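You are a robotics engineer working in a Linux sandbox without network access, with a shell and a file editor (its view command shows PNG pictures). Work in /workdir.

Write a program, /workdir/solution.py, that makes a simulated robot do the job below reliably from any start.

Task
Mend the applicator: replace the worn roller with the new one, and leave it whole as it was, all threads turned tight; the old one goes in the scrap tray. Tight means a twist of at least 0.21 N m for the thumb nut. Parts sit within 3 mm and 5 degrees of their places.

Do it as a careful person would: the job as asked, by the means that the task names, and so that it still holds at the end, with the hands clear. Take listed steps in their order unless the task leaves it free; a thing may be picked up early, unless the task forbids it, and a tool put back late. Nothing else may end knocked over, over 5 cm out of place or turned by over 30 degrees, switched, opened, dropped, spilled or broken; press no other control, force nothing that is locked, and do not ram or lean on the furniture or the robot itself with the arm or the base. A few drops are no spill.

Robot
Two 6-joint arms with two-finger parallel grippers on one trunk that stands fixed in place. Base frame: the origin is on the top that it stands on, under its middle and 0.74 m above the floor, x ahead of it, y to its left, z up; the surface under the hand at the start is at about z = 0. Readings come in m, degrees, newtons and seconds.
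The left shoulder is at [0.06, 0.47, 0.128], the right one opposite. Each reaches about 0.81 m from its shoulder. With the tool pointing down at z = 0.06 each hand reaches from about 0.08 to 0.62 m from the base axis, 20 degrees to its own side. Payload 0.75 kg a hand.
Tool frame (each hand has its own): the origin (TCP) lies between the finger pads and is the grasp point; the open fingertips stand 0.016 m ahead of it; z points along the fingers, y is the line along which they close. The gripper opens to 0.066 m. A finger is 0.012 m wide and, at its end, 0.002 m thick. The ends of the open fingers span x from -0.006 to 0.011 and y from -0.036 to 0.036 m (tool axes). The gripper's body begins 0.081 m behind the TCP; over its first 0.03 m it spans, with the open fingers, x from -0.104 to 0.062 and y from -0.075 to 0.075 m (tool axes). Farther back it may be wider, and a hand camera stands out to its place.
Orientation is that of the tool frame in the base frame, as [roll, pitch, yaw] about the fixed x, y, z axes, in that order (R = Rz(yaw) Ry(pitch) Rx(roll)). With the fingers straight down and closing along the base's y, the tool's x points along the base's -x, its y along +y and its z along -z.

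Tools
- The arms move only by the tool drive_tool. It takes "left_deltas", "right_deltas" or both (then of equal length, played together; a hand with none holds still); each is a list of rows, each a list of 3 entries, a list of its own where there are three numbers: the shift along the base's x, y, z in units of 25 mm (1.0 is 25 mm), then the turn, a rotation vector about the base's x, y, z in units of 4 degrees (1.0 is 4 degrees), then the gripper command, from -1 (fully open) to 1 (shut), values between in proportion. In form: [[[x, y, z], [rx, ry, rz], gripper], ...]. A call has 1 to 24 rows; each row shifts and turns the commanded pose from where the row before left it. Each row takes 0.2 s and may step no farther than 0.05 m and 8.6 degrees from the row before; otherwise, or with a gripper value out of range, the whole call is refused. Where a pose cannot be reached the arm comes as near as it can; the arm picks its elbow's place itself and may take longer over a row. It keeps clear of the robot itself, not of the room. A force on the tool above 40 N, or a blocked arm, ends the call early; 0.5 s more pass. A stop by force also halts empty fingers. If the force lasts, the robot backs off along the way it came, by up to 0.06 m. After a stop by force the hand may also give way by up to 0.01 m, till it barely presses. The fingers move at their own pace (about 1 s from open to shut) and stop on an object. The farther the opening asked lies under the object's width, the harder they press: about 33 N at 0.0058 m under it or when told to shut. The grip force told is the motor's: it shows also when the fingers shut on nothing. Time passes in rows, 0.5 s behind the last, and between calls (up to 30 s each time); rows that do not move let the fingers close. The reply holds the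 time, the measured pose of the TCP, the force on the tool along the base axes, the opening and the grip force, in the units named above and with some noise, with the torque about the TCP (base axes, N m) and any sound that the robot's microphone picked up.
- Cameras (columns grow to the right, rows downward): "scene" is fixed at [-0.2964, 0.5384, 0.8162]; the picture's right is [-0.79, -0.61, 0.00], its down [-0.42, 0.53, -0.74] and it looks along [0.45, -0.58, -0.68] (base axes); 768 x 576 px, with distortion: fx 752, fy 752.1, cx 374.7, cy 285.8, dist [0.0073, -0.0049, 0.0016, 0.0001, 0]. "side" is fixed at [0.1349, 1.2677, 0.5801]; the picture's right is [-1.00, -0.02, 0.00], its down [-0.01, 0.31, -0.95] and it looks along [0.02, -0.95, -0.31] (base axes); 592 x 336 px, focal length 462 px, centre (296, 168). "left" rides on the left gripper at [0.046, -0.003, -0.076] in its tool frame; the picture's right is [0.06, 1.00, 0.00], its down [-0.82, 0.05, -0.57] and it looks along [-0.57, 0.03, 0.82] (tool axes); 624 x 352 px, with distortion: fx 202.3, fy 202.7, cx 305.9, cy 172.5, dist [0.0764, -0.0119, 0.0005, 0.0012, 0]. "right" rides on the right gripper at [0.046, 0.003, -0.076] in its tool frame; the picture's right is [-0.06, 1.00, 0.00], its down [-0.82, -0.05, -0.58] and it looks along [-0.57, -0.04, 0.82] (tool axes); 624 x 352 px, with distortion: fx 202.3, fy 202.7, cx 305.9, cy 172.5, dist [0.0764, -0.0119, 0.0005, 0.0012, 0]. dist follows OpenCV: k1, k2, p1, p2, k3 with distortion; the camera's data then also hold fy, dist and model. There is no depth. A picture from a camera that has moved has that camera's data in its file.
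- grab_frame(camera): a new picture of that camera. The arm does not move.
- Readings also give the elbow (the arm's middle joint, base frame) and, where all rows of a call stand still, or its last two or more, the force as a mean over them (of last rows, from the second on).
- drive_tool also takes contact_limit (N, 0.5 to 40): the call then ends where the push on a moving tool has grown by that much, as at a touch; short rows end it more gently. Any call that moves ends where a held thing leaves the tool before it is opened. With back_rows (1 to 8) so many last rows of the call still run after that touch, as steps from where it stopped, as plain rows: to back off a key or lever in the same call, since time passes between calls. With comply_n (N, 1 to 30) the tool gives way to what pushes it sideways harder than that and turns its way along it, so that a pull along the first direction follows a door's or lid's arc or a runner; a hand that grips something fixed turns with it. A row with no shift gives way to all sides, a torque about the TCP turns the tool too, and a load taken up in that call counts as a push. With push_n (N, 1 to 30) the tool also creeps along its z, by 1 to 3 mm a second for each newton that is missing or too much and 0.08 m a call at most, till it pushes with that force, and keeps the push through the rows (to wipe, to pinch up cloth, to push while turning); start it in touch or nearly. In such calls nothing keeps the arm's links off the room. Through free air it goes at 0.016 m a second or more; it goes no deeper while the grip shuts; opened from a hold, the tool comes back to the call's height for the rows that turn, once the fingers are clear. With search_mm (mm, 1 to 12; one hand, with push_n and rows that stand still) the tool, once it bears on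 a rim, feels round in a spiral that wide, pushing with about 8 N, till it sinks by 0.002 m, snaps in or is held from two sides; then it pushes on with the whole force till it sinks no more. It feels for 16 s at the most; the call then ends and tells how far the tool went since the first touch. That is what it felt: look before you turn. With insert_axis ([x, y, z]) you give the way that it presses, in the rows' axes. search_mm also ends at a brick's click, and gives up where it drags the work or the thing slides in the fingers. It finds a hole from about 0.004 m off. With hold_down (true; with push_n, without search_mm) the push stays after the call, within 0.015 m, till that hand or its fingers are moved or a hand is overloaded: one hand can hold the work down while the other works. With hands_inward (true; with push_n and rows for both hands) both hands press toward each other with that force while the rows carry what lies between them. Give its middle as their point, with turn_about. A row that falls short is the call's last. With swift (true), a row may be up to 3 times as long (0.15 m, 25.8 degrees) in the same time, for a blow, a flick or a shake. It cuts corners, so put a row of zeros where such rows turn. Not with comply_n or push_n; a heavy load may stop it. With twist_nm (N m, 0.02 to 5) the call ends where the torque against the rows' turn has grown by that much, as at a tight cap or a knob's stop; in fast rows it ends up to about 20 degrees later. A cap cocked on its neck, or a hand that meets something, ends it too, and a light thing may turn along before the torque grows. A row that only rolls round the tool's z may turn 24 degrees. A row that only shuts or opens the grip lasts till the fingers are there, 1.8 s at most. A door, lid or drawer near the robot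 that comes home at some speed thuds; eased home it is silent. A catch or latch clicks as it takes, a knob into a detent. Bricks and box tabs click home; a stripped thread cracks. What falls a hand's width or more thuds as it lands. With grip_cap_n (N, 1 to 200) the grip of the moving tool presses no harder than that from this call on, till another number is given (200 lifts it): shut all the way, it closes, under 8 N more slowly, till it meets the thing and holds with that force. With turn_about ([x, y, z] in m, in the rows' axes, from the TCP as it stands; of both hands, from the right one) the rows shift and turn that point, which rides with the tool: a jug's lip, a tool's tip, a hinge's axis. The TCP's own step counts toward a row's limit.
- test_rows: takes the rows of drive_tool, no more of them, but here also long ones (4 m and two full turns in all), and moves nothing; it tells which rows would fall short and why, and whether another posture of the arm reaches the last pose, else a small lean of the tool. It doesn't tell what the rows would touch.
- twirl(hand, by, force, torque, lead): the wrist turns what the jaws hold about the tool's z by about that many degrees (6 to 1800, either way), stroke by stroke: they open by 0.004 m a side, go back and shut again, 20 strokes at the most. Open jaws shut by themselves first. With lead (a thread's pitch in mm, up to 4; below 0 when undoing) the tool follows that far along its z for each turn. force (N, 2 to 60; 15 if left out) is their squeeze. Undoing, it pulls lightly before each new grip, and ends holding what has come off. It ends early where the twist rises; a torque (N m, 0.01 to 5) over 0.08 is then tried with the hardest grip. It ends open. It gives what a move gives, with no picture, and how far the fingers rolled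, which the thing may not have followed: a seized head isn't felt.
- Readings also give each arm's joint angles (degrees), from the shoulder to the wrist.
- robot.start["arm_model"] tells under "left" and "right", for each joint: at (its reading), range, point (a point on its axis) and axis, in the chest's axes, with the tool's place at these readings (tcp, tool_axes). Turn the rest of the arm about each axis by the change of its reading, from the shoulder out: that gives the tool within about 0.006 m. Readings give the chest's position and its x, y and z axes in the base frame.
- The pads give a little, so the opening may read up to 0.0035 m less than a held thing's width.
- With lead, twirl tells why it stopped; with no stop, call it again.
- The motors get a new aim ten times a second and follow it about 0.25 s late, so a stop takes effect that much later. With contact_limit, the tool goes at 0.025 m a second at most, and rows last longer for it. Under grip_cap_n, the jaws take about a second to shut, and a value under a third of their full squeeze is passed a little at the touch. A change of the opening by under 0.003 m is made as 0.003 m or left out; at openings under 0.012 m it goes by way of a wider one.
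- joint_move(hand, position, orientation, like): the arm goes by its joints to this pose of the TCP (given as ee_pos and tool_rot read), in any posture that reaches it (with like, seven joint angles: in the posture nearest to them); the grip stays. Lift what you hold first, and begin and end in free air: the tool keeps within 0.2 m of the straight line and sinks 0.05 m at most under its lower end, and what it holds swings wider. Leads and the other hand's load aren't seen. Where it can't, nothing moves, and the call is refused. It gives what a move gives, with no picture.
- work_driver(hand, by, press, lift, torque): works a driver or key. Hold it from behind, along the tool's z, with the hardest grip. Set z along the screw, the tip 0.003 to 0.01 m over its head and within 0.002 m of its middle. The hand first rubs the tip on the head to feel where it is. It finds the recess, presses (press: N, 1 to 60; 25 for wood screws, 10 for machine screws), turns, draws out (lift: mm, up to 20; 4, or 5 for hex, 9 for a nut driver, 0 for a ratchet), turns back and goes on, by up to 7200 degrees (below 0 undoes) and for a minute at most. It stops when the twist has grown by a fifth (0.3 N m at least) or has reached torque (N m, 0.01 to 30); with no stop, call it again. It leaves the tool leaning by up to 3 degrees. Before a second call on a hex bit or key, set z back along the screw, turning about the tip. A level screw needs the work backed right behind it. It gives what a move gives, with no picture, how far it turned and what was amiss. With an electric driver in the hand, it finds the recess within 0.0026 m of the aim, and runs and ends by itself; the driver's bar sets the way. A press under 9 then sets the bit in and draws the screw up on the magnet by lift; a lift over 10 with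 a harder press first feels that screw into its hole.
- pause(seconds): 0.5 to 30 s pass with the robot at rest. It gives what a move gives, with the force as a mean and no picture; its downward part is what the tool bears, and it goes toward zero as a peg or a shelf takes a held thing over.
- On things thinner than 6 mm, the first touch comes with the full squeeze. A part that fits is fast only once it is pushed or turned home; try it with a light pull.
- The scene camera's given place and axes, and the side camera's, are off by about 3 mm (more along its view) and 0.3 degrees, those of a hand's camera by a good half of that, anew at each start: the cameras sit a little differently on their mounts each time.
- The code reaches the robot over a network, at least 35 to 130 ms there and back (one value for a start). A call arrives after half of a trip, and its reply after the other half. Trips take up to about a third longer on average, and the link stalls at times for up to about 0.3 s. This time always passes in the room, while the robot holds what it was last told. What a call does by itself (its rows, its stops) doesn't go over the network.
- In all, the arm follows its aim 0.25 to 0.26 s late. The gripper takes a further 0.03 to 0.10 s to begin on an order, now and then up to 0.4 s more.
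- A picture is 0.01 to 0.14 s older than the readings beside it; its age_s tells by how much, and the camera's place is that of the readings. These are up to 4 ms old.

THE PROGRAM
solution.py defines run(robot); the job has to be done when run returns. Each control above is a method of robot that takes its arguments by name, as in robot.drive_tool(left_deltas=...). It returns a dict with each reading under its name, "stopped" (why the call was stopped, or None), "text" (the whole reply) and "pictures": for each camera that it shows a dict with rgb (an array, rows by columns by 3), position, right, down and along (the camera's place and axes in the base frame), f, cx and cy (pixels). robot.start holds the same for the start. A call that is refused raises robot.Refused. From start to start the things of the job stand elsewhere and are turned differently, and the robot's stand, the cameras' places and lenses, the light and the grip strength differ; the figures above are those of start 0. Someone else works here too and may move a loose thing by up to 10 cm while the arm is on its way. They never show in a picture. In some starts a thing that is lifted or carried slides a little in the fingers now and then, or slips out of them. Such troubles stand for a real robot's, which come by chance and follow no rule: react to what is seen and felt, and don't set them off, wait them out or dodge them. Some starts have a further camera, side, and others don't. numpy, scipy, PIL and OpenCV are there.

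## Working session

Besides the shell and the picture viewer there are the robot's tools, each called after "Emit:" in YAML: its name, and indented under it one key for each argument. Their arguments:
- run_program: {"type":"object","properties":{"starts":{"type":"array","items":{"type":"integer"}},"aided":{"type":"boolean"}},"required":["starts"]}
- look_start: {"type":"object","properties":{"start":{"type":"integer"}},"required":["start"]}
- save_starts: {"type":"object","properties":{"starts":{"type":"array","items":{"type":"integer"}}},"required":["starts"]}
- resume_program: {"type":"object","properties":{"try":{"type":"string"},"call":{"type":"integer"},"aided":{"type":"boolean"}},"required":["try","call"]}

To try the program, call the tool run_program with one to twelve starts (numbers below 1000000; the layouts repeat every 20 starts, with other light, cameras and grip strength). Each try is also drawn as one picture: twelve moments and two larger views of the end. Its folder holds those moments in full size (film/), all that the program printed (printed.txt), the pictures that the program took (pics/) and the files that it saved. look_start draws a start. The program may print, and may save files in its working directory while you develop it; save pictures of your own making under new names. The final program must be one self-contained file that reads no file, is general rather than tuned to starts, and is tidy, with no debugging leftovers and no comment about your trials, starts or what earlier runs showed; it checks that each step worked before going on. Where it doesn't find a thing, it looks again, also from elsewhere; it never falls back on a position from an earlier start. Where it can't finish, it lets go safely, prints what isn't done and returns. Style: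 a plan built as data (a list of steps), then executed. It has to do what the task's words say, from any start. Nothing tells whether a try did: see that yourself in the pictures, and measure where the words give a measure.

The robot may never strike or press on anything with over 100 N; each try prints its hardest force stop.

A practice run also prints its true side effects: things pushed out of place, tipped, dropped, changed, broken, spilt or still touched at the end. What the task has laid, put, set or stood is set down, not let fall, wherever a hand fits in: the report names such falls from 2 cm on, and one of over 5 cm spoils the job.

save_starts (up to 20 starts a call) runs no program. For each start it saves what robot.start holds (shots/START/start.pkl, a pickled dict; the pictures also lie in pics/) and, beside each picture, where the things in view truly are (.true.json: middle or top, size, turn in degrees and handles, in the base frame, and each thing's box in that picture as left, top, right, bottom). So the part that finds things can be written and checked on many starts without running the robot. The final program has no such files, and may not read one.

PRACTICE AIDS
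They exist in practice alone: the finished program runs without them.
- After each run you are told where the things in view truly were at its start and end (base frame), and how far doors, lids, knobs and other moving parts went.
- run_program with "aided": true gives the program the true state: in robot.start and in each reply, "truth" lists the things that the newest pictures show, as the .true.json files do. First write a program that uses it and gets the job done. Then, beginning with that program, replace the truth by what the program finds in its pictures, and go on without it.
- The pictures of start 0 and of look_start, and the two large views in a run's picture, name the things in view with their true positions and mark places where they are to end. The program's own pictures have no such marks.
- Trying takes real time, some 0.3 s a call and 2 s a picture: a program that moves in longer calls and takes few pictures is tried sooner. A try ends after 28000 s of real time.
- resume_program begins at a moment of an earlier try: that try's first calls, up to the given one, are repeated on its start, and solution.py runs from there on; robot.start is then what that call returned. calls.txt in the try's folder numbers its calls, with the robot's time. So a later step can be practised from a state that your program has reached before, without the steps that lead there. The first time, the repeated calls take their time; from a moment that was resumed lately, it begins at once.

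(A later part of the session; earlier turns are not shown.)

View /workdir/view/b.png

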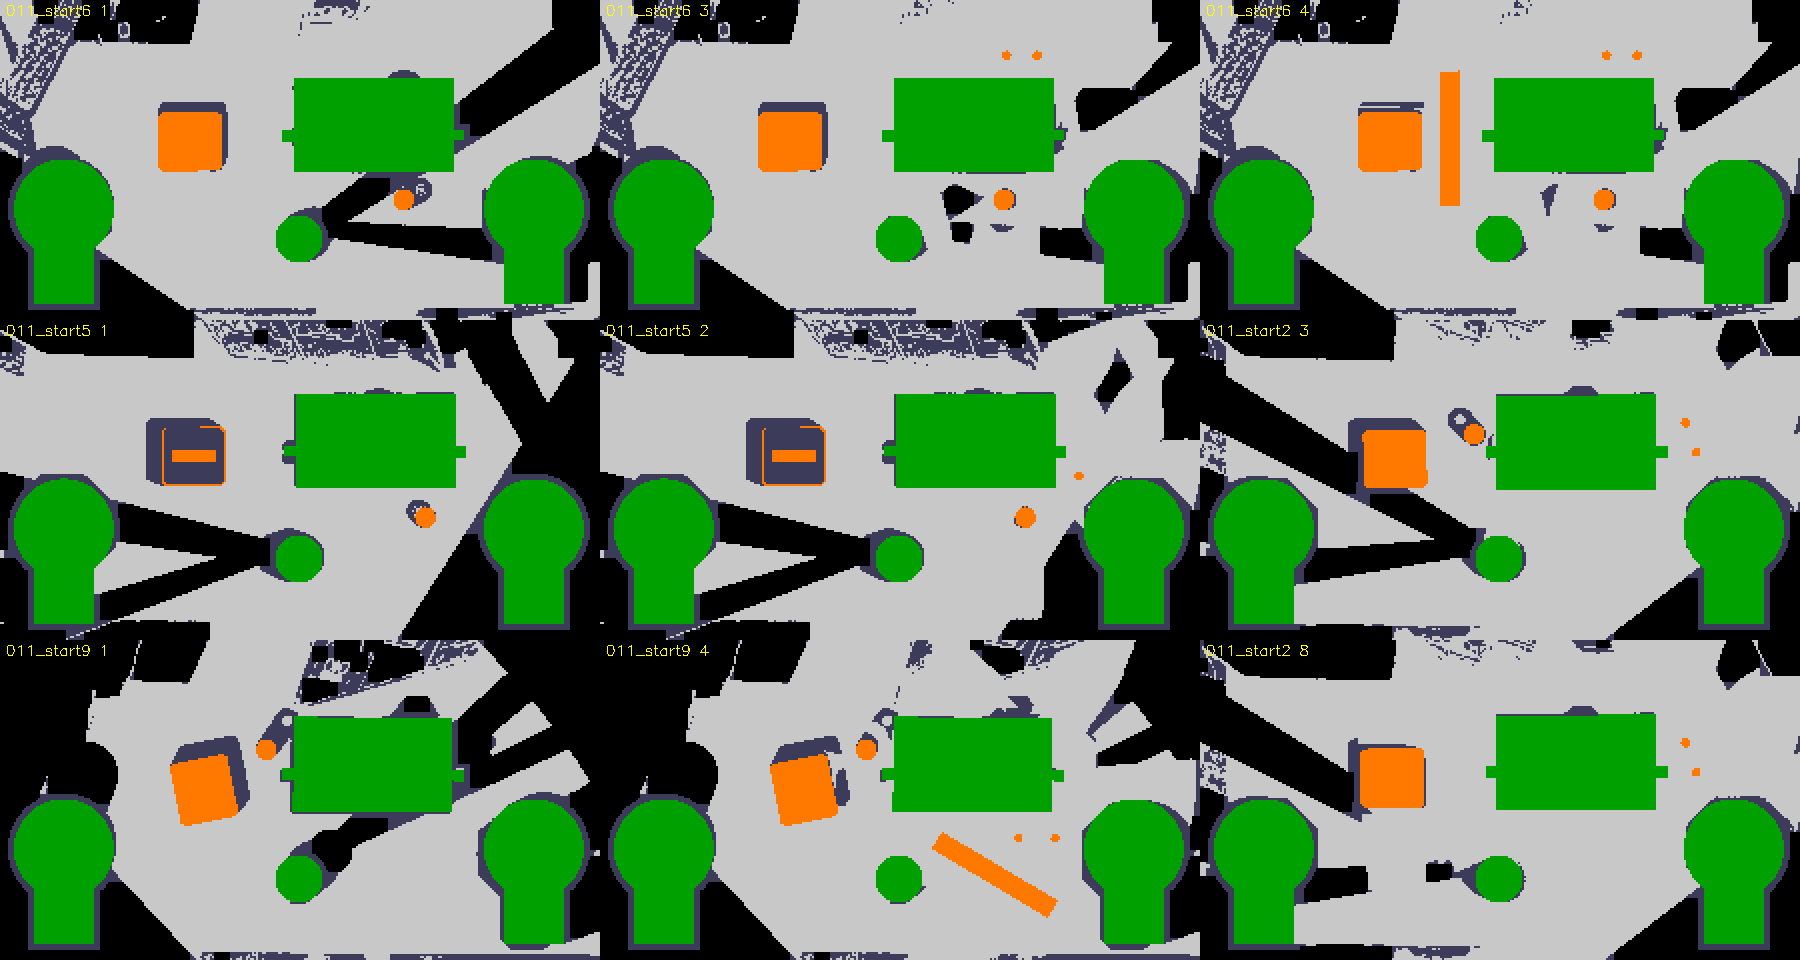

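View /workdir/view/c.png

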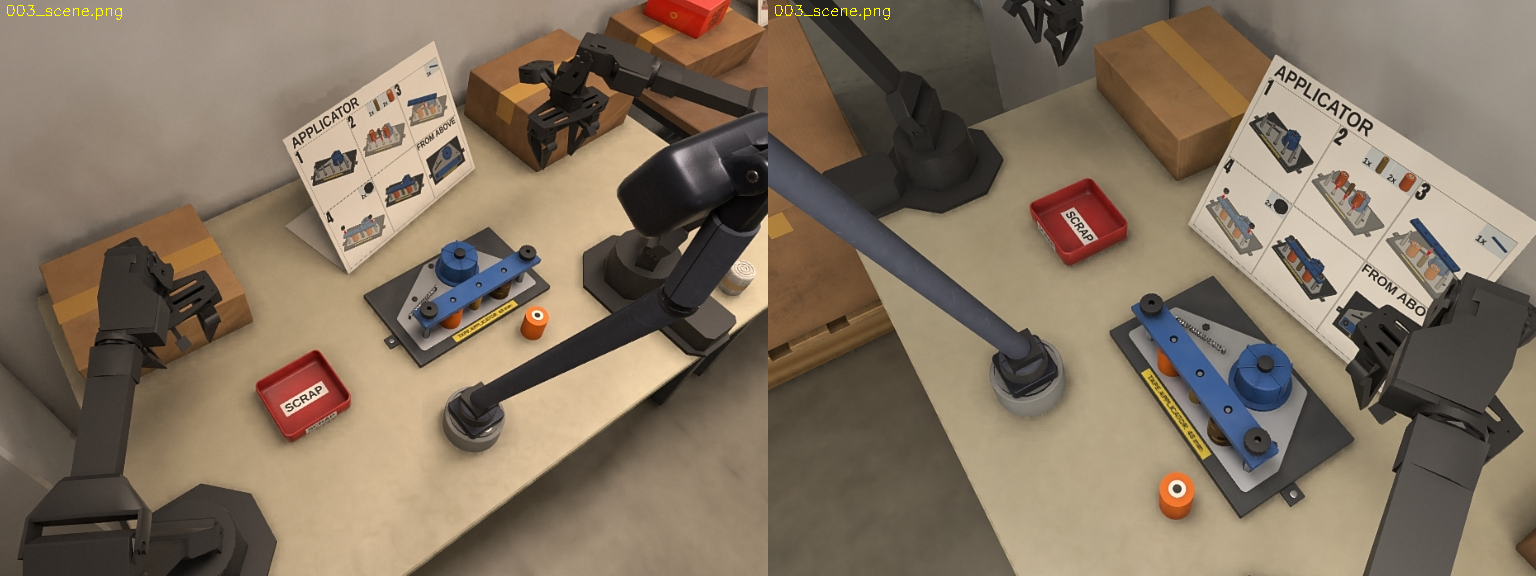

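```bash
cd /workdir && ls && wc -l src/* && cat src/a_head.py src/b_geom.py src/b2_model.py
```

```text
__pycache__
an1.py
an2.py
an3.py
an4.py
build.py
dev.py
dev0.py
ed.py
exp1.py
exp2.py
exp3.py
exp4.py
fake.py
fing.py
fing2.py
geo.pkl
geo0.py
geofit.py
harness.py
kin0.py
lg.sh
lib.py
lib_v0.py
lib_v1.py
mont.py
mount.pkl
pics
rp.py
runs
sh.py
shots
solution.py
src
src_v0
src_v1
start0
t1.py
t10.py
t2.py
t3.py
t4.py
t5.py
t6.py
t7.py
t8.py
t9.py
tints.py
v5.pkl
view
   14 src/a_head.py
  110 src/b2_model.py
  219 src/b_geom.py
  246 src/c_view.py
  337 src/d_hand.py
  220 src/e_bench.py
  228 src/f_moves.py
  277 src/g_job.py
    1 src/order.txt
 1652 total
"""Replace the worn roller of a tape applicator.

The arms' own readings are off by millimetres and degrees, so every hand
position that matters is measured in the hand camera, by fitting solid models
of the applicator and its parts to the picture.  All lengths are in metres.
"""
from contextlib import suppress
from dataclasses import dataclass, field

import cv2
import numpy as np
from scipy.optimize import least_squares
from scipy.spatial.transform import Rotation


# ---------------------------------------------------------------- poses

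UP = np.array([0.0, 0.0, 1.0])
MM_DEGREES = np.array([1e-3, 1e-3, 1e-3, 1.0, 1.0, 1.0])


def pose(position=(0, 0, 0), axes=None):
    matrix = np.eye(4)
    matrix[:3, 3] = position
    if axes is not None:
        matrix[:3, :3] = axes
    return matrix


def turn(vector):
    """The rotation matrix of a rotation vector in degrees."""
    return Rotation.from_rotvec(vector, degrees=True).as_matrix()


def turn_vector(axes):
    return Rotation.from_matrix(axes).as_rotvec(degrees=True)


def upright(position, yaw=0.0):
    return pose(position, turn([0, 0, yaw]))


def fingers_down(position, yaw):
    """The tool pointing down; at yaw 0 the fingers close along y and the camera looks toward +x."""
    return pose(position, turn([0, 0, yaw]) @ np.diag([-1.0, 1.0, -1.0]))


def inverse(matrix):
    return pose(-matrix[:3, :3].T @ matrix[:3, 3], matrix[:3, :3].T)


def carry(matrix, points):
    return np.asarray(points, float) @ matrix[:3, :3].T + matrix[:3, 3]


def nudge(step):
    """The pose of a shift (m) and a rotation vector (degrees)."""
    return pose(step[:3], turn(step[3:]))


def shifted(matrix, step):
    """A pose moved by a shift and a turn about its own origin, both in base axes."""
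    return pose(matrix[:3, 3] + step[:3], turn(step[3:]) @ matrix[:3, :3])


def gap(goal, matrix):
    """The step for which shifted(matrix, step) is goal."""
    return np.r_[goal[:3, 3] - matrix[:3, 3], turn_vector(goal[:3, :3] @ matrix[:3, :3].T)]


def raised(matrix, height):
    return pose((0, 0, height)) @ matrix


def spun(matrix, angle):
    """A pose turned about the vertical through its origin."""
    return shifted(matrix, np.r_[0, 0, 0, 0, 0, angle])


def apart(first, second):
    return np.linalg.norm(first[:3, 3] - second[:3, 3])


def yaw_of(matrix):
    return np.degrees(np.arctan2(-matrix[0, 1], matrix[1, 1]))


def tilt_of(matrix):
    return np.degrees(np.arccos(np.clip(matrix[2, 2], -1, 1)))


def wrap(angle, period=360.0):
    return (angle + period / 2) % period - period / 2


def unit(vectors):
    return vectors / np.maximum(np.linalg.norm(vectors, axis=-1, keepdims=True), 1e-12)


# ---------------------------------------------------------------- solid models

@dataclass
class Solid:
    """An upright cylinder (centre, radius) or convex prism (corners, anticlockwise)."""
    tint: str
    low: float
    high: float
    centre: tuple = (0.0, 0.0)
    radius: float = 0.0
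    corners: np.ndarray = None
    sharp: bool = True      # whether its outline is exact enough to be measured

    def sides(self):
        run = np.roll(self.corners, -1, axis=0) - self.corners
        return run, unit(run[:, ::-1] * [1, -1])

    def aside(self, points):
        """How far the points lie outside the solid's ground plan; below zero within it."""
        if self.corners is None:
            return np.linalg.norm(points[..., :2] - self.centre, axis=-1) - self.radius
        outward = self.sides()[1]
        return (points[..., :2] @ outward.T - (self.corners * outward).sum(1)).max(-1)

    def distance(self, points):
        return np.maximum(self.aside(points), np.maximum(self.low - points[..., 2], points[..., 2] - self.high))

    def hit(self, eye, rays):
        """How far each ray goes before it meets the solid (inf if never)."""
        with np.errstate(divide="ignore", invalid="ignore"):
            ends = (np.array([[self.low], [self.high]]) - eye[2]) / rays[:, 2]
            near, far = ends.min(0), ends.max(0)
            if self.corners is None:
                offset = eye[:2] - self.centre
                a, b = (rays[:, :2] ** 2).sum(1), rays[:, :2] @ offset
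                root = np.sqrt(b * b - a * (offset @ offset - self.radius ** 2))
                near, far = np.maximum(near, (-b - root) / a), np.minimum(far, (-b + root) / a)
            else:
                outward = self.sides()[1]
                speed = rays[:, :2] @ outward.T
                reach = ((self.corners - eye[:2]) * outward).sum(1) / speed
                near = np.maximum(near, np.where(speed < 0, reach, -np.inf).max(1))
                far = np.minimum(far, np.where(speed >= 0, reach, np.inf).min(1))
            return np.where((near <= far) & (near > 0), near, np.inf)

    def outline(self, eye, spacing):
        """Points on the silhouette as seen from eye, and its direction at each."""
        if self.corners is None:
            count = max(12, int(2 * np.pi * self.radius / spacing))
            angles = np.arange(count) * 2 * np.pi / count
            outward = np.c_[np.cos(angles), np.sin(angles)]
            rim = self.centre + self.radius * outward
            offset = eye[:2] - self.centre
            spread = np.arccos(min(1.0, self.radius / max(np.hypot(*offset), 1e-9)))
            angles = np.arctan2(offset[1], offset[0]) + np.array([-spread, spread])
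            posts = self.centre + self.radius * np.c_[np.cos(angles), np.sin(angles)]
            posts = posts if spread > 0 else posts[:0]
        else:
            run, normals = self.sides()
            counts = (np.linalg.norm(run, axis=1) / spacing).astype(int)
            side = np.repeat(np.arange(len(run)), counts)
            share = np.concatenate([(np.arange(n) + 0.5) / max(n, 1) for n in counts])
            rim, outward = self.corners[side] + share[:, None] * run[side], normals[side]
            seen = ((eye[:2] - self.corners) * normals).sum(1) > 0
            posts = self.corners[seen != np.roll(seen, 1)]
        seen = ((eye[:2] - rim) * outward).sum(1) > 0
        along = np.c_[-outward[:, 1], outward[:, 0], np.zeros(len(rim))]
        points, directions = [], []
        for height, face_seen in ((self.high, eye[2] > self.high), (self.low, eye[2] < self.low)):
            keep = seen != face_seen
            points.append(np.c_[rim[keep], np.full(keep.sum(), height)])
            directions.append(along[keep])
        heights = np.arange(self.low + spacing / 2, self.high, spacing)
        for post in posts:
            points.append(np.c_[np.tile(post, (len(heights), 1)), heights])
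            directions.append(np.tile(UP, (len(heights), 1)))
        return np.vstack(points), np.vstack(directions)


def block(tint, low, high, xs, ys, sharp=True):
    corners = [(xs[0], ys[0]), (xs[1], ys[0]), (xs[1], ys[1]), (xs[0], ys[1])]
    return Solid(tint, low, high, corners=np.array(corners), sharp=sharp)


def octagon(x, y, cut):
    """The corners of a rectangle with the given half sides, whose own corners are cut off."""
    half = np.array([(x, y - cut), (x - cut, y), (cut - x, y), (-x, y - cut)])
    return np.vstack([half, -half])


def ring(tint, low, high, outer, inner):
    return [Solid(tint, low, high, corners=np.array([outer[n - 1], outer[n], inner[n], inner[n - 1]]))
            for n in range(len(outer))]


def mark(tint, height, centre, radius, sharp=True):
    """A round hole or inlay, as a flat disc on the face that bears it."""
    return Solid(tint, height - 1e-5, height + 1e-5, centre, radius, sharp=sharp)


@dataclass(eq=False)
class Body:
    solids: list
    pose: np.ndarray

    def extent(self):
        """How far it reaches from its origin along x, y and z."""
        return np.max([np.r_[np.abs(solid.centre) + solid.radius if solid.corners is None
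                             else np.abs(solid.corners).max(0), solid.high] for solid in self.solids], axis=0)

    def distance(self, points):
        local = carry(inverse(self.pose), points)
        return np.min([solid.distance(local) for solid in self.solids], axis=0)


def clearance(bodies, points):
    return np.min([body.distance(points) for body in bodies], axis=0)


def cast(bodies, eye, rays):
    """For each ray the distance to what it meets first, and that thing's tint and body."""
    with np.errstate(divide="ignore"):
        depth = np.where(rays[:, 2] < 0, -eye[2] / rays[:, 2], 9.0)
    tints, owner = np.full(len(rays), TINT_NUMBER["table"]), np.full(len(rays), -1)
    for number, body in enumerate(bodies):
        local_eye, local_rays = carry(inverse(body.pose), eye), rays @ body.pose[:3, :3]
        x, y, z = body.extent()
        box = block("table", -0.001, z + 0.001, (-x, x), (-y, y))
        near = np.flatnonzero(np.isfinite(box.hit(local_eye, local_rays)) | (box.distance(local_eye) <= 0))
        for solid in body.solids:
            distance = solid.hit(local_eye, local_rays[near])
            first = (distance < depth[near]) | (np.isfinite(distance) & (owner[near] < 0))
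            depth[near[first]], tints[near[first]], owner[near[first]] = distance[first], TINT_NUMBER[solid.tint], number
    return depth, tints, owner

# ---------------------------------------------------------------- what the things look like

TINTS = {   # brightness, warmth and greenness relative to the table, and the spread of each
    "table": ((-0.05, 0.0, 0.0), (0.3, 0.022, 0.013)),
    "board": ((-0.85, -0.068, -0.017), (0.25, 0.028, 0.015)),
    "grey": ((-0.25, -0.076, -0.02), (0.35, 0.028, 0.015)),
    "dark": ((-1.25, -0.055, -0.017), (0.45, 0.035, 0.015)),
    "hole": ((-2.0, -0.08, -0.02), (0.7, 0.15, 0.04)),
    "blue": ((-0.55, -0.31, -0.063), (0.5, 0.08, 0.022)),
    "yellow": ((-0.3, 0.21, 0.083), (0.3, 0.06, 0.03)),
    "orange": ((-0.65, 0.44, -0.05), (0.5, 0.075, 0.025)),
    "white": ((0.2, -0.02, -0.019), (0.3, 0.05, 0.018)),
    "steel": ((-0.6, -0.07, -0.02), (0.7, 0.04, 0.018)),
    "brass": ((-1.0, 0.27, 0.048), (0.5, 0.09, 0.025)),
    "brown": ((-1.3, 0.135, 0.004), (0.5, 0.055, 0.02)),
    "red": ((-0.85, 0.31, -0.17), (0.45, 0.1, 0.05)),
}
TINT_NUMBER = {name: number for number, name in enumerate(TINTS)}
TINT_MEAN, TINT_SPREAD = np.array(list(TINTS.values()), np.float32).transpose(1, 0, 2)
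SHADE_WEIGHT = np.array([1.0, 4.0, 4.0], np.float32)
EDGE_NOISE = 0.7    # pixels
GOOD_MATCH = 0.35   # least product of the shares of outline and of colour that must be as modelled

STUD_Y, PIN_Y = 0.115, 0.06             # from the middle of the applicator, along its row of pins
ROLLER_SEAT, PLATE_SEAT, NUT_SEAT = 0.019, 0.078, 0.088
PIN_TOP, STUD_TOP = 0.086, 0.096
THREAD_PITCH = 0.00125


@dataclass(eq=False)
class Kind:
    """A sort of thing: its solids, with the origin under its middle, and how it is held."""
    solids: list
    tint: str               # the colour by which it is sought
    size: tuple
    round: bool = False
    hold: float = 0.0       # height of the tool point over its foot
    most_lean: float = 0.0  # how far the tool may lean from its axis when it is fitted

    @property
    def opening(self):
        return min(FULL_OPENING, self.size[0] + 0.022)

    def holds(self, most_lean):
        """Its possible poses in the tool frame, the plainest first."""
        ways = [(90, lean) for lean in (0, 20, -20, 45, -45) if abs(lean) <= most_lean]
        return [inverse(fingers_down((0, 0, self.hold), yaw) @ pose(axes=turn([0, lean, 0])) @ pose((0, 0, -abs(lean) * 1e-4)))
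                for yaw, lean in (ways if self.round else [(90, 0), (-90, 0)])]

    def footprint(self):
        """Points along its foot; discs of its own width around them cover the foot."""
        run = (self.size[1] - self.size[0]) / 2 + (0.0 if self.round else 0.008)
        return np.linspace(-run, run, 1 + int(run / 0.008))[:, None] * (0, 1, 0)


def roller_kind(tint):
    solids = [Solid(tint, 0.002, 0.054, radius=0.02095), Solid("white", 0.0, 0.056, radius=0.0106),
              *[mark("hole", height, (0.0, 0.0), 0.0056) for height in (0.0, 0.056)]]
    return Kind(solids, tint, (0.042, 0.042, 0.056), round=True, hold=0.044, most_lean=30.0)


ROLLER, WORN_ROLLER = roller_kind("orange"), roller_kind("brown")
NUT = Kind([Solid("dark", 0.0, 0.006, radius=0.009, sharp=False), Solid("dark", 0.006, 0.018, radius=0.0152),
            mark("hole", 0.018, (0.0, 0.0), 0.004)], "dark", (0.031, 0.031, 0.018), round=True, hold=0.0205,
           most_lean=4.0)
PLATE = Kind([block("blue", 0.0, 0.01, (-0.02, 0.02), (-0.135, 0.135)),
              *[mark("hole", 0.01, (0.0, y), 0.0056) for y in (-PIN_Y, 0.0, PIN_Y)],
              *[mark("hole", 0.01, (0.0, y), 0.0046, sharp=False) for y in (-STUD_Y, STUD_Y)]],
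             "blue", (0.04, 0.27, 0.01), hold=0.0168, most_lean=15.0)
TRAY_FLOOR = 0.004
TRAY = Kind([Solid("red", 0.001, TRAY_FLOOR, corners=octagon(0.056, 0.061, 0.006), sharp=False),
             block("white", TRAY_FLOOR, TRAY_FLOOR + 2e-4, (-0.013, 0.013), (-0.0445, 0.0445)),
             *ring("red", 0.001, 0.035, octagon(0.0585, 0.0637, 0.007), octagon(0.055, 0.06, 0.006))],
            "red", (0.12, 0.13, 0.035))
FRAME = [
    block("board", 0.0, 0.012, (-0.0443, 0.1446), (-0.1594, 0.1594)),
    block("board", 0.0, 0.0045, (0.0186, 0.0421), (-0.1819, 0.1819)),
    block("yellow", 0.012, 0.0122, (-0.0424, -0.028), (-0.0752, 0.0752)),
    Solid("grey", 0.012, 0.0167, corners=np.array(
        [(-0.0247, -0.139), (0.031, -0.139), (0.135, -0.0749), (0.135, 0.0202), (0.0605, 0.139), (-0.0247, 0.139)])),
    Solid("blue", 0.0167, 0.0216, (0.0881, -0.028), 0.0438),
    Solid("blue", 0.0216, 0.063, (0.0881, -0.028), 0.0356),
    Solid("dark", 0.063, 0.0738, (0.0881, -0.028), 0.0107),
    Solid("brass", ROLLER_SEAT, ROLLER_SEAT + 0.056, (0.0, 0.0), 0.0105, sharp=False),
    *[Solid("steel", 0.0167, PLATE_SEAT, (0.0, y), 0.008, sharp=False) for y in (-STUD_Y, STUD_Y)],
    *[Solid("steel", PLATE_SEAT, STUD_TOP, (0.0, y), 0.004, sharp=False) for y in (-STUD_Y, STUD_Y)],
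    *[Solid("steel", 0.0167, PIN_TOP, (0.0, y), 0.005, sharp=False) for y in (-PIN_Y, 0.0, PIN_Y)],
]

TRUNK = [Solid("grey", 0.0, 0.04, radius=0.047, sharp=False), Solid("dark", 0.04, 0.075, radius=0.04, sharp=False),
         Solid("dark", 0.075, 0.7, radius=0.022, sharp=False)]
ARM_BASE = [Solid("dark", 0.0, 0.015, radius=0.1, sharp=False), Solid("dark", 0.015, 0.16, radius=0.055, sharp=False),
            block("dark", 0.0, 0.05, (-0.19, -0.05), (-0.06, 0.06), sharp=False)]

# The outline of the finger on the tool's +y side, with y counted from its pad; its second to
# fourth sides are exact, the rest only covers what the finger hides.
FINGER = np.array([(0.022, 0.09, -0.043), (0.0168, 0.024, -0.0305), (0.0084, 0.0, 0.016), (-0.002, 0.0, 0.016),
                   (-0.0288, 0.0075, -0.058), (-0.029, 0.2, -0.06)])
FINGER_REACH = 0.016    # from the tool point to the fingertips
FULL_OPENING, SHUT = 0.066, 0.0


def gripper_points(opening):
    """Points on the fingers and the gripper's body, in the tool frame."""
    fingers = [(x, side * (opening / 2 + y), FINGER_REACH - rise)
               for rise in (0.0, 0.012, 0.025, 0.04, 0.055, 0.075) for side in (-1, 1)
               for x in np.linspace(-0.006 - 0.33 * rise, 0.011 + 0.15 * rise, 3) for y in (0.0, 0.003 + 0.42 * rise)]
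    body = [(x, y, -0.081) for x in np.linspace(-0.104, 0.062, 9) for y in np.linspace(-0.075, 0.075, 7)]
    return np.array(fingers + body)
```

```bash
cd /workdir && cat src/d_hand.py
```

```text
# ---------------------------------------------------------------- one arm

ROW_SHIFT, ROW_TURN, MOST_ROWS = 0.025, 4.0, 24
STILL = np.zeros(6)
SEATED, LOOSE, HELD, LOST = "on the applicator", "loose", "held", "lost"


class Trouble(Exception):
    """A step did not go as it should."""


class Chain:
    """The arm's joints, from the model that the robot gives."""

    LEAST_ELBOW = 28.0      # degrees; straighter than this the arm is hard to steer

    def __init__(self, start, side):
        model = start["arm_model"][side]
        chest = pose(start["chest position"], np.array(start["chest axes"]).T)
        self.joints = [n for n, axis in enumerate(model["axis"]) if any(axis)]
        self.rest, self.limits = np.array(model["at"])[self.joints], np.array(model["range"])[self.joints]
        self.points = carry(chest, model["point"])[self.joints]
        self.axes = unit(np.array(model["axis"])[self.joints] @ chest[:3, :3].T)
        self.tool = chest @ pose(model["tcp"], Rotation.from_matrix(np.array(model["tool_axes"]).T).as_matrix())
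        self.shoulder = self.points[0, :2]
        self.length = np.linalg.norm(np.diff(self.points[[1, 2, 4]], axis=0), axis=1).sum()

    def place(self, angles):
        """The tool's pose, and its step for one degree of each joint."""
        motion, points, axes = np.eye(4), [], []
        for point, axis, rotation in zip(self.points, self.axes, turn(self.axes * (angles - self.rest)[:, None])):
            points.append(carry(motion, point))
            axes.append(motion[:3, :3] @ axis)
            motion = motion @ pose(point - rotation @ point, rotation)
        tool = motion @ self.tool
        return tool, np.c_[np.radians(np.cross(axes, tool[:3, 3] - points)), axes].T

    def bearing(self, tool):
        return np.degrees(np.arctan2(*(tool[:2, 3] - self.shoulder)[::-1]))

    def solve(self, goal):
        """The joint angles for a pose, with the elbow up."""
        swing = wrap(self.bearing(goal) - self.bearing(self.tool))
        angles = np.array([self.rest[0] + swing, 0.0, 90.0, 0.0, 90.0, self.rest[5] + swing])
        angles[5] -= yaw_of(goal) - yaw_of(self.tool)
        for _ in range(30):
            tool, slopes = self.place(angles)
            slopes, miss = slopes / MM_DEGREES[:, None], gap(goal, tool) / MM_DEGREES
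            change = np.linalg.solve(slopes.T @ slopes + 0.01 * np.eye(6), slopes.T @ miss)
            angles = angles + change / max(1.0, np.abs(change).max() / 20)
            if np.abs(change).max() < 0.01:
                break
        return wrap(angles)

    def span(self, goal):
        """How far from the shoulder the wrist is in this pose."""
        return np.linalg.norm(carry(goal @ inverse(self.tool), self.points[4]) - self.points[1])

    def allows(self, goal):
        angles = self.solve(goal)
        within = (angles > self.limits[:, 0] + 5).all() and (angles < self.limits[:, 1] - 5).all()
        return within and angles[2] > self.LEAST_ELBOW and apart(goal, self.place(angles)[0]) < 0.001


class ErrorMap:
    """Learns from pictures how far the tool truly lies from its reading (Gaussian process regression)."""

    JOINT_OFFSET = np.array([2.0, 1.0, 1.0, 2.5, 2.5, 2.5])
    JOINT_DRIFT = np.array([0.15, 0.25, 0.25, 0.3, 0.3, 0.3])
    JOINT_PLAY = np.array([0.05, 0.05, 0.05, 0.15, 0.15, 0.15])
    POSTURE_RANGE = np.array([40.0, 35.0, 45.0, 40.0, 40.0, 200.0])

    def __init__(self, chain):
        self.chain = chain
        self.places, self.errors = [], np.zeros(0)
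        self.relations = self.weights = np.zeros((0, 0))

    def describe(self, angles):
        tool, slopes = self.chain.place(angles)
        return angles, slopes, tool[:3, :3], len(self.places)

    def relation(self, first, second):
        likeness_of_postures = np.exp(-0.5 * (((first[0] - second[0]) / self.POSTURE_RANGE) ** 2).sum())
        joints = self.JOINT_OFFSET ** 2 + self.JOINT_DRIFT ** 2 * likeness_of_postures
        joints = joints + self.JOINT_PLAY ** 2 * np.exp(-abs(first[3] - second[3]) / 4)
        result = first[1] * joints @ second[1].T
        result[:3, :3] += 0.007 ** 2 * np.eye(3) + 0.001 ** 2 * first[2] @ second[2].T
        result[3:, 3:] += 0.3 ** 2 * np.eye(3) + 0.3 ** 2 * first[2] @ second[2].T
        return result

    def relations_to(self, here):
        return np.hstack([np.zeros((6, 0))] + [self.relation(here, place) for place in self.places])

    def add(self, angles, error, doubt):
        here = self.describe(angles)
        border = self.relations_to(here)
        self.relations = np.block([[self.relations, border.T], [border, self.relation(here, here) + doubt]])
        self.places.append(here)
        self.errors = np.r_[self.errors, error]
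        self.weights = np.linalg.inv(self.relations)

    def at(self, angles):
        """The expected step from reading to true pose, and its spread."""
        here = self.describe(angles)
        relations = self.relations_to(here)
        shares = relations @ self.weights
        return shares @ self.errors, np.sqrt(np.abs(np.diag(self.relation(here, here) - shares @ relations.T)))


class Hand:
    """One arm with its gripper and camera.  Poses are true ones unless they are called readings."""

    def __init__(self, robot, side):
        self.robot, self.side = robot, side
        self.chain = Chain(robot.start, side)
        self.errors = ErrorMap(self.chain)
        self.load = self.held = None        # the part that it holds, and that part's pose in the tool frame
        self.home = fingers_down((*(self.chain.shoulder * (1, 0.77) + (0.19, 0)), 0.25), 0)
        self.note(robot.start)
        self.command, self.opening = self.reading, FULL_OPENING
        picture = robot.start["pictures"][side]
        self.lens, self.mount = Lens(picture), inverse(self.reading) @ stated_pose(picture)
        self.mount_found = self.find_mount(picture)

    def note(self, reply):
        def value(name):
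            return np.array(reply[f"{self.side}_{name}"], float)

        self.reading = pose(value("ee_pos"), Rotation.from_euler("xyz", value("tool_rot"), degrees=True).as_matrix())
        self.angles, self.width = value("joint angles")[self.chain.joints], float(value("width"))
        self.force, self.twist = value("force"), value("wrist_torque")[2]
        self.stopped = reply.get("stopped")
        self.update_tool()

    def update_tool(self):
        self.tool = shifted(self.reading, self.errors.at(self.angles)[0])
        if self.load:
            self.load.pose = self.tool @ self.held

    def reading_for(self, goal):
        reading = goal
        for _ in range(2):
            reading = shifted(goal, -self.errors.at(self.chain.solve(reading))[0])
        return reading

    def angles_for(self, goal):
        return self.chain.solve(self.reading_for(goal))

    def reaches(self, goal):
        return self.chain.span(goal) < self.chain.length and self.chain.allows(self.reading_for(goal))

    def eased(self, goal):
        """The goal, leaning outward as far as it takes to reach it."""
        axis = np.cross(unit(np.r_[goal[:2, 3] - self.chain.shoulder, 0]), UP)
        leaning = (shifted(goal, np.r_[0, 0, 0, lean * axis]) for lean in range(0, 36, 5))
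        return next(filter(self.reaches, leaning), goal)

    def wound(self, goal, angle):
        """The goal spun so that the last joint stands at the angle."""
        return spun(goal, self.angles_for(goal)[5] - angle)

    # -- moving

    def drive(self, steps, **options):
        """Play steps of the commanded pose, one row each.  Without options, any stop is trouble."""
        grip = 1 - 2 * self.opening / FULL_OPENING
        for first in range(0, len(steps), MOST_ROWS):
            batch = steps[first:first + MOST_ROWS]
            rows = [[(step[:3] / ROW_SHIFT).tolist(), (step[3:] / ROW_TURN).tolist(), grip] for step in batch]
            self.note(self.robot.drive_tool(**{f"{self.side}_deltas": rows}, **options))
            for step in batch:
                self.command = shifted(self.command, step)
            if self.stopped or "push_n" in options:
                self.command = self.reading
            if self.load and not self.grips(self.load):
                part, self.load = self.load, None
                part.state = LOST
                raise Trouble(f"the {part.name} slipped out of the fingers")
            if self.stopped and not options:
                raise Trouble(f"the {self.side} hand was {self.stopped}")

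    def follow(self, goals, pace=0.03):
        """Go through the poses on straight lines, in rows no longer than pace."""
        steps, command = [], self.command
        for goal in map(self.reading_for, goals):
            step, command = gap(goal, command), goal
            count = int(np.ceil(max(np.linalg.norm(step[:3]) / pace, np.linalg.norm(step[3:]) / 8.4, 1e-9)))
            steps += [step / count] * count
        self.drive(steps)
        if (np.abs(gap(self.command, self.reading) / MM_DEGREES) > (15, 15, 25, 6, 6, 6)).any():
            raise Trouble(f"the {self.side} hand fell short")

    def swing(self, goal):
        """Go to a pose through free air by the joints, which also makes the commanded pose known."""
        reading = self.reading_for(goal)
        angles = np.zeros(7)
        angles[self.chain.joints] = self.chain.solve(reading)
        self.note(self.robot.joint_move(
            hand=self.side, position=reading[:3, 3].tolist(), like=angles.tolist(),
            orientation=Rotation.from_matrix(reading[:3, :3]).as_euler("xyz", degrees=True).tolist()))
        self.command = reading

    def miss(self, goal):
        """The step to the goal, for the foot of what the hand holds or else for its tool point."""
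        point = self.held if self.load else np.eye(4)
        return gap(goal @ point, self.tool @ point)

    def settle(self, goal):
        """Go to a pose in free air, unless the hand is about there."""
        if np.linalg.norm(self.miss(goal) / MM_DEGREES / (3, 3, 9, 1.5, 1.5, 2)) > 1:
            self.follow([goal], pace=0.02)

    def creep(self, goal, stride=0.007, limit=10.0):
        """Go up or down to a pose in short steps that also make up for drift.  False if the way is blocked."""
        way, idle = np.sign(self.miss(goal)[2]), None
        for _ in range(int(abs(self.miss(goal)[2]) / stride) + 7):
            step, height = self.miss(goal), self.tool[2, 3]
            if way * step[2] < 0.001:
                return True
            step[2] = way * min(stride, 0.8 * way * step[2] + 0.0003)
            self.drive([step * (0.8, 0.8, 1.0, 0.3, 0.3, 0.5)])
            idle = self.force[2] if idle is None else idle
            if way * (idle - self.force[2]) > limit and (self.tool[2, 3] - height) / step[2] < 0.6:
                return False
        return False

    def align(self, goal, slack, lever=0.0):
        """Trim the place on its level, and the yaw by its effect at the lever's end."""
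        for _ in range(6):
            step = self.miss(goal)
            aside, swung = np.hypot(*step[:2]), abs(np.radians(step[5])) * lever
            if max(aside, swung) < slack and step[2] < 0.002:
                break
            step[:2] *= 0.8 * (aside > slack / 2)
            step[2] *= step[2] > 0.0015
            step[3:] *= (0.0, 0.0, 0.7 * (swung > slack))
            self.drive([step])

    def set_opening(self, opening):
        self.opening = opening
        self.drive([STILL])

    def take(self, part):
        """Count the part between the shut fingers as held; the pads centre and square it."""
        held = inverse(self.tool) @ part.pose
        across = held[1, :3] * (1, part.kind.round, 0)
        centre = carry(held, (0, 0, part.kind.hold)) * (1, 0, 1)
        axes = turn(np.degrees(np.cross(held[:3, :3] @ unit(across), (0, 1, 0)))) @ held[:3, :3]
        self.load, self.held, part.state = part, pose(centre - axes[:, 2] * part.kind.hold, axes), HELD
        self.update_tool()

    def let_go(self, state):
        part, self.load = self.load, None
        part.state = state
        self.set_opening(part.kind.opening)

    def grips(self, part):
        return -0.007 < self.width - part.kind.size[0] < 0.004

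    def holds_squarely(self):
        """Whether its load lies in the fingers as it must to be fitted."""
        kind = self.load.kind
        off_axis = abs(carry(self.held, (0, 0, kind.size[2] / 2))[0])
        return 180 - tilt_of(self.held) <= kind.most_lean and (kind is not NUT or off_axis < 0.002)

    def roll(self, angle, rise=0.0, pace=23.9, **options):
        """Turn about the tool's own axis, anticlockwise from above."""
        count = int(np.ceil(abs(angle) / pace))
        self.drive([np.r_[0, 0, rise, -angle * self.command[:3, 2]] / count] * count, **options)

    # -- seeing

    def finger(self, side, shares):
        """Points on one finger's outline in the tool frame; side n of the outline has shares n to n + 1."""
        corners = np.vstack([FINGER, FINGER[:1]])
        points = np.stack([np.interp(shares, np.arange(len(corners)), column) for column in corners.T], -1)
        return (points + (0, self.width / 2, 0)) * (1, side, 1)

    def find_mount(self, picture):
        """Correct the camera's place on the gripper by the outline of the fingers, if that shows well."""
        view = View(picture, stated_pose(picture))
        shares = np.r_[np.linspace(1.25, 1.95, 16), np.linspace(2.15, 2.85, 8), np.linspace(3.03, 3.47, 18)]
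        points = np.vstack([self.finger(side, shares) for side in (-1, 1)])
        ahead = np.vstack([self.finger(side, shares + 0.001 * side) for side in (-1, 1)])
        tints = [np.full(len(points), TINT_NUMBER[tint]) for tint in ("table", "dark")]
        start, offset = self.mount, np.zeros(3)

        def pixels(spots, offset):
            return self.lens.project(carry(inverse(pose(offset * 1e-3) @ start), spots))

        for reach, slack in ((10, 3.0), (6, 1.0), (3, 0.4), (2, 0.3)):
            normals = unit(pixels(ahead, offset) - pixels(points, offset))[:, ::-1] * [1, -1]
            found, score = view.edges(pixels(points, offset), normals, *tints, reach)
            weight = np.sqrt(score) * (score > 0.08)
            offset = least_squares(
                lambda trial: np.r_[((pixels(points, trial) - found) * normals).sum(1) * weight, 0.1 * trial],
                offset, loss="cauchy", f_scale=slack).x
        good = (weight > 0) & (np.abs(((pixels(points, offset) - found) * normals).sum(1)) < 0.8)
        if min(good[np.tile(shares.astype(int), 2) == side].mean() for side in (1, 2, 3)) < 0.45:
            return False
        self.mount, self.errors = pose(offset * 1e-3) @ start, ErrorMap(self.chain)
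        self.update_tool()
        return True

    def view(self):
        picture = self.robot.grab_frame(camera=self.side)["pictures"][self.side]
        self.mount_found = self.mount_found or self.find_mount(picture)
        hidden = np.zeros(picture["rgb"].shape[:2], np.uint8)
        for side in (-1, 1):
            outline = carry(inverse(self.mount), self.finger(side, np.arange(0, len(FINGER), 0.125)))
            cv2.fillPoly(hidden, [np.rint(self.lens.project(outline)).astype(np.int32)], 1)
        hidden = cv2.dilate(hidden, np.ones((5, 5), np.uint8))
        return View(picture, self.tool @ self.mount, hidden, self.errors.at(self.angles)[1][3:].max())

    def sight(self, view, fixed, others):
        """Find the hand's true pose from bodies whose place is known.  False if the picture doesn't tell."""
        spread = 1.5 * self.errors.at(self.angles)[1] + MM_DEGREES * (1.5, 1.5, 1.5, 0.5, 0.5, 0.5)
        fit = view.fit(fixed, others, pose(self.tool[:3, 3]), spread, by_camera=True)
        sure = fit.edges >= 60 and fit.share >= 0.6
        if sure:
            self.errors.add(self.angles, gap(view.camera @ inverse(self.mount), self.reading), fit.doubt)
            self.update_tool()
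        view.camera, view.unsteady = self.tool @ self.mount, self.errors.at(self.angles)[1][3:].max()
        return sure

    def see_load(self, view, others):
        """Find how the load lies in the fingers now."""
        for doubt in (1.0, 3.0):
            trial = Body(self.load.solids, self.load.pose)
            spread = MM_DEGREES * (3 * doubt, 0.4, 3 * doubt, 0.5, 5 * doubt, 0.0 if self.load.kind.round else 1.0)
            fit = view.fit([trial], others, self.tool, spread)
            if fit.share * view.agreement(trial, others) > GOOD_MATCH:
                self.held = inverse(self.tool) @ trial.pose
                self.update_tool()
                return True
        return False
```

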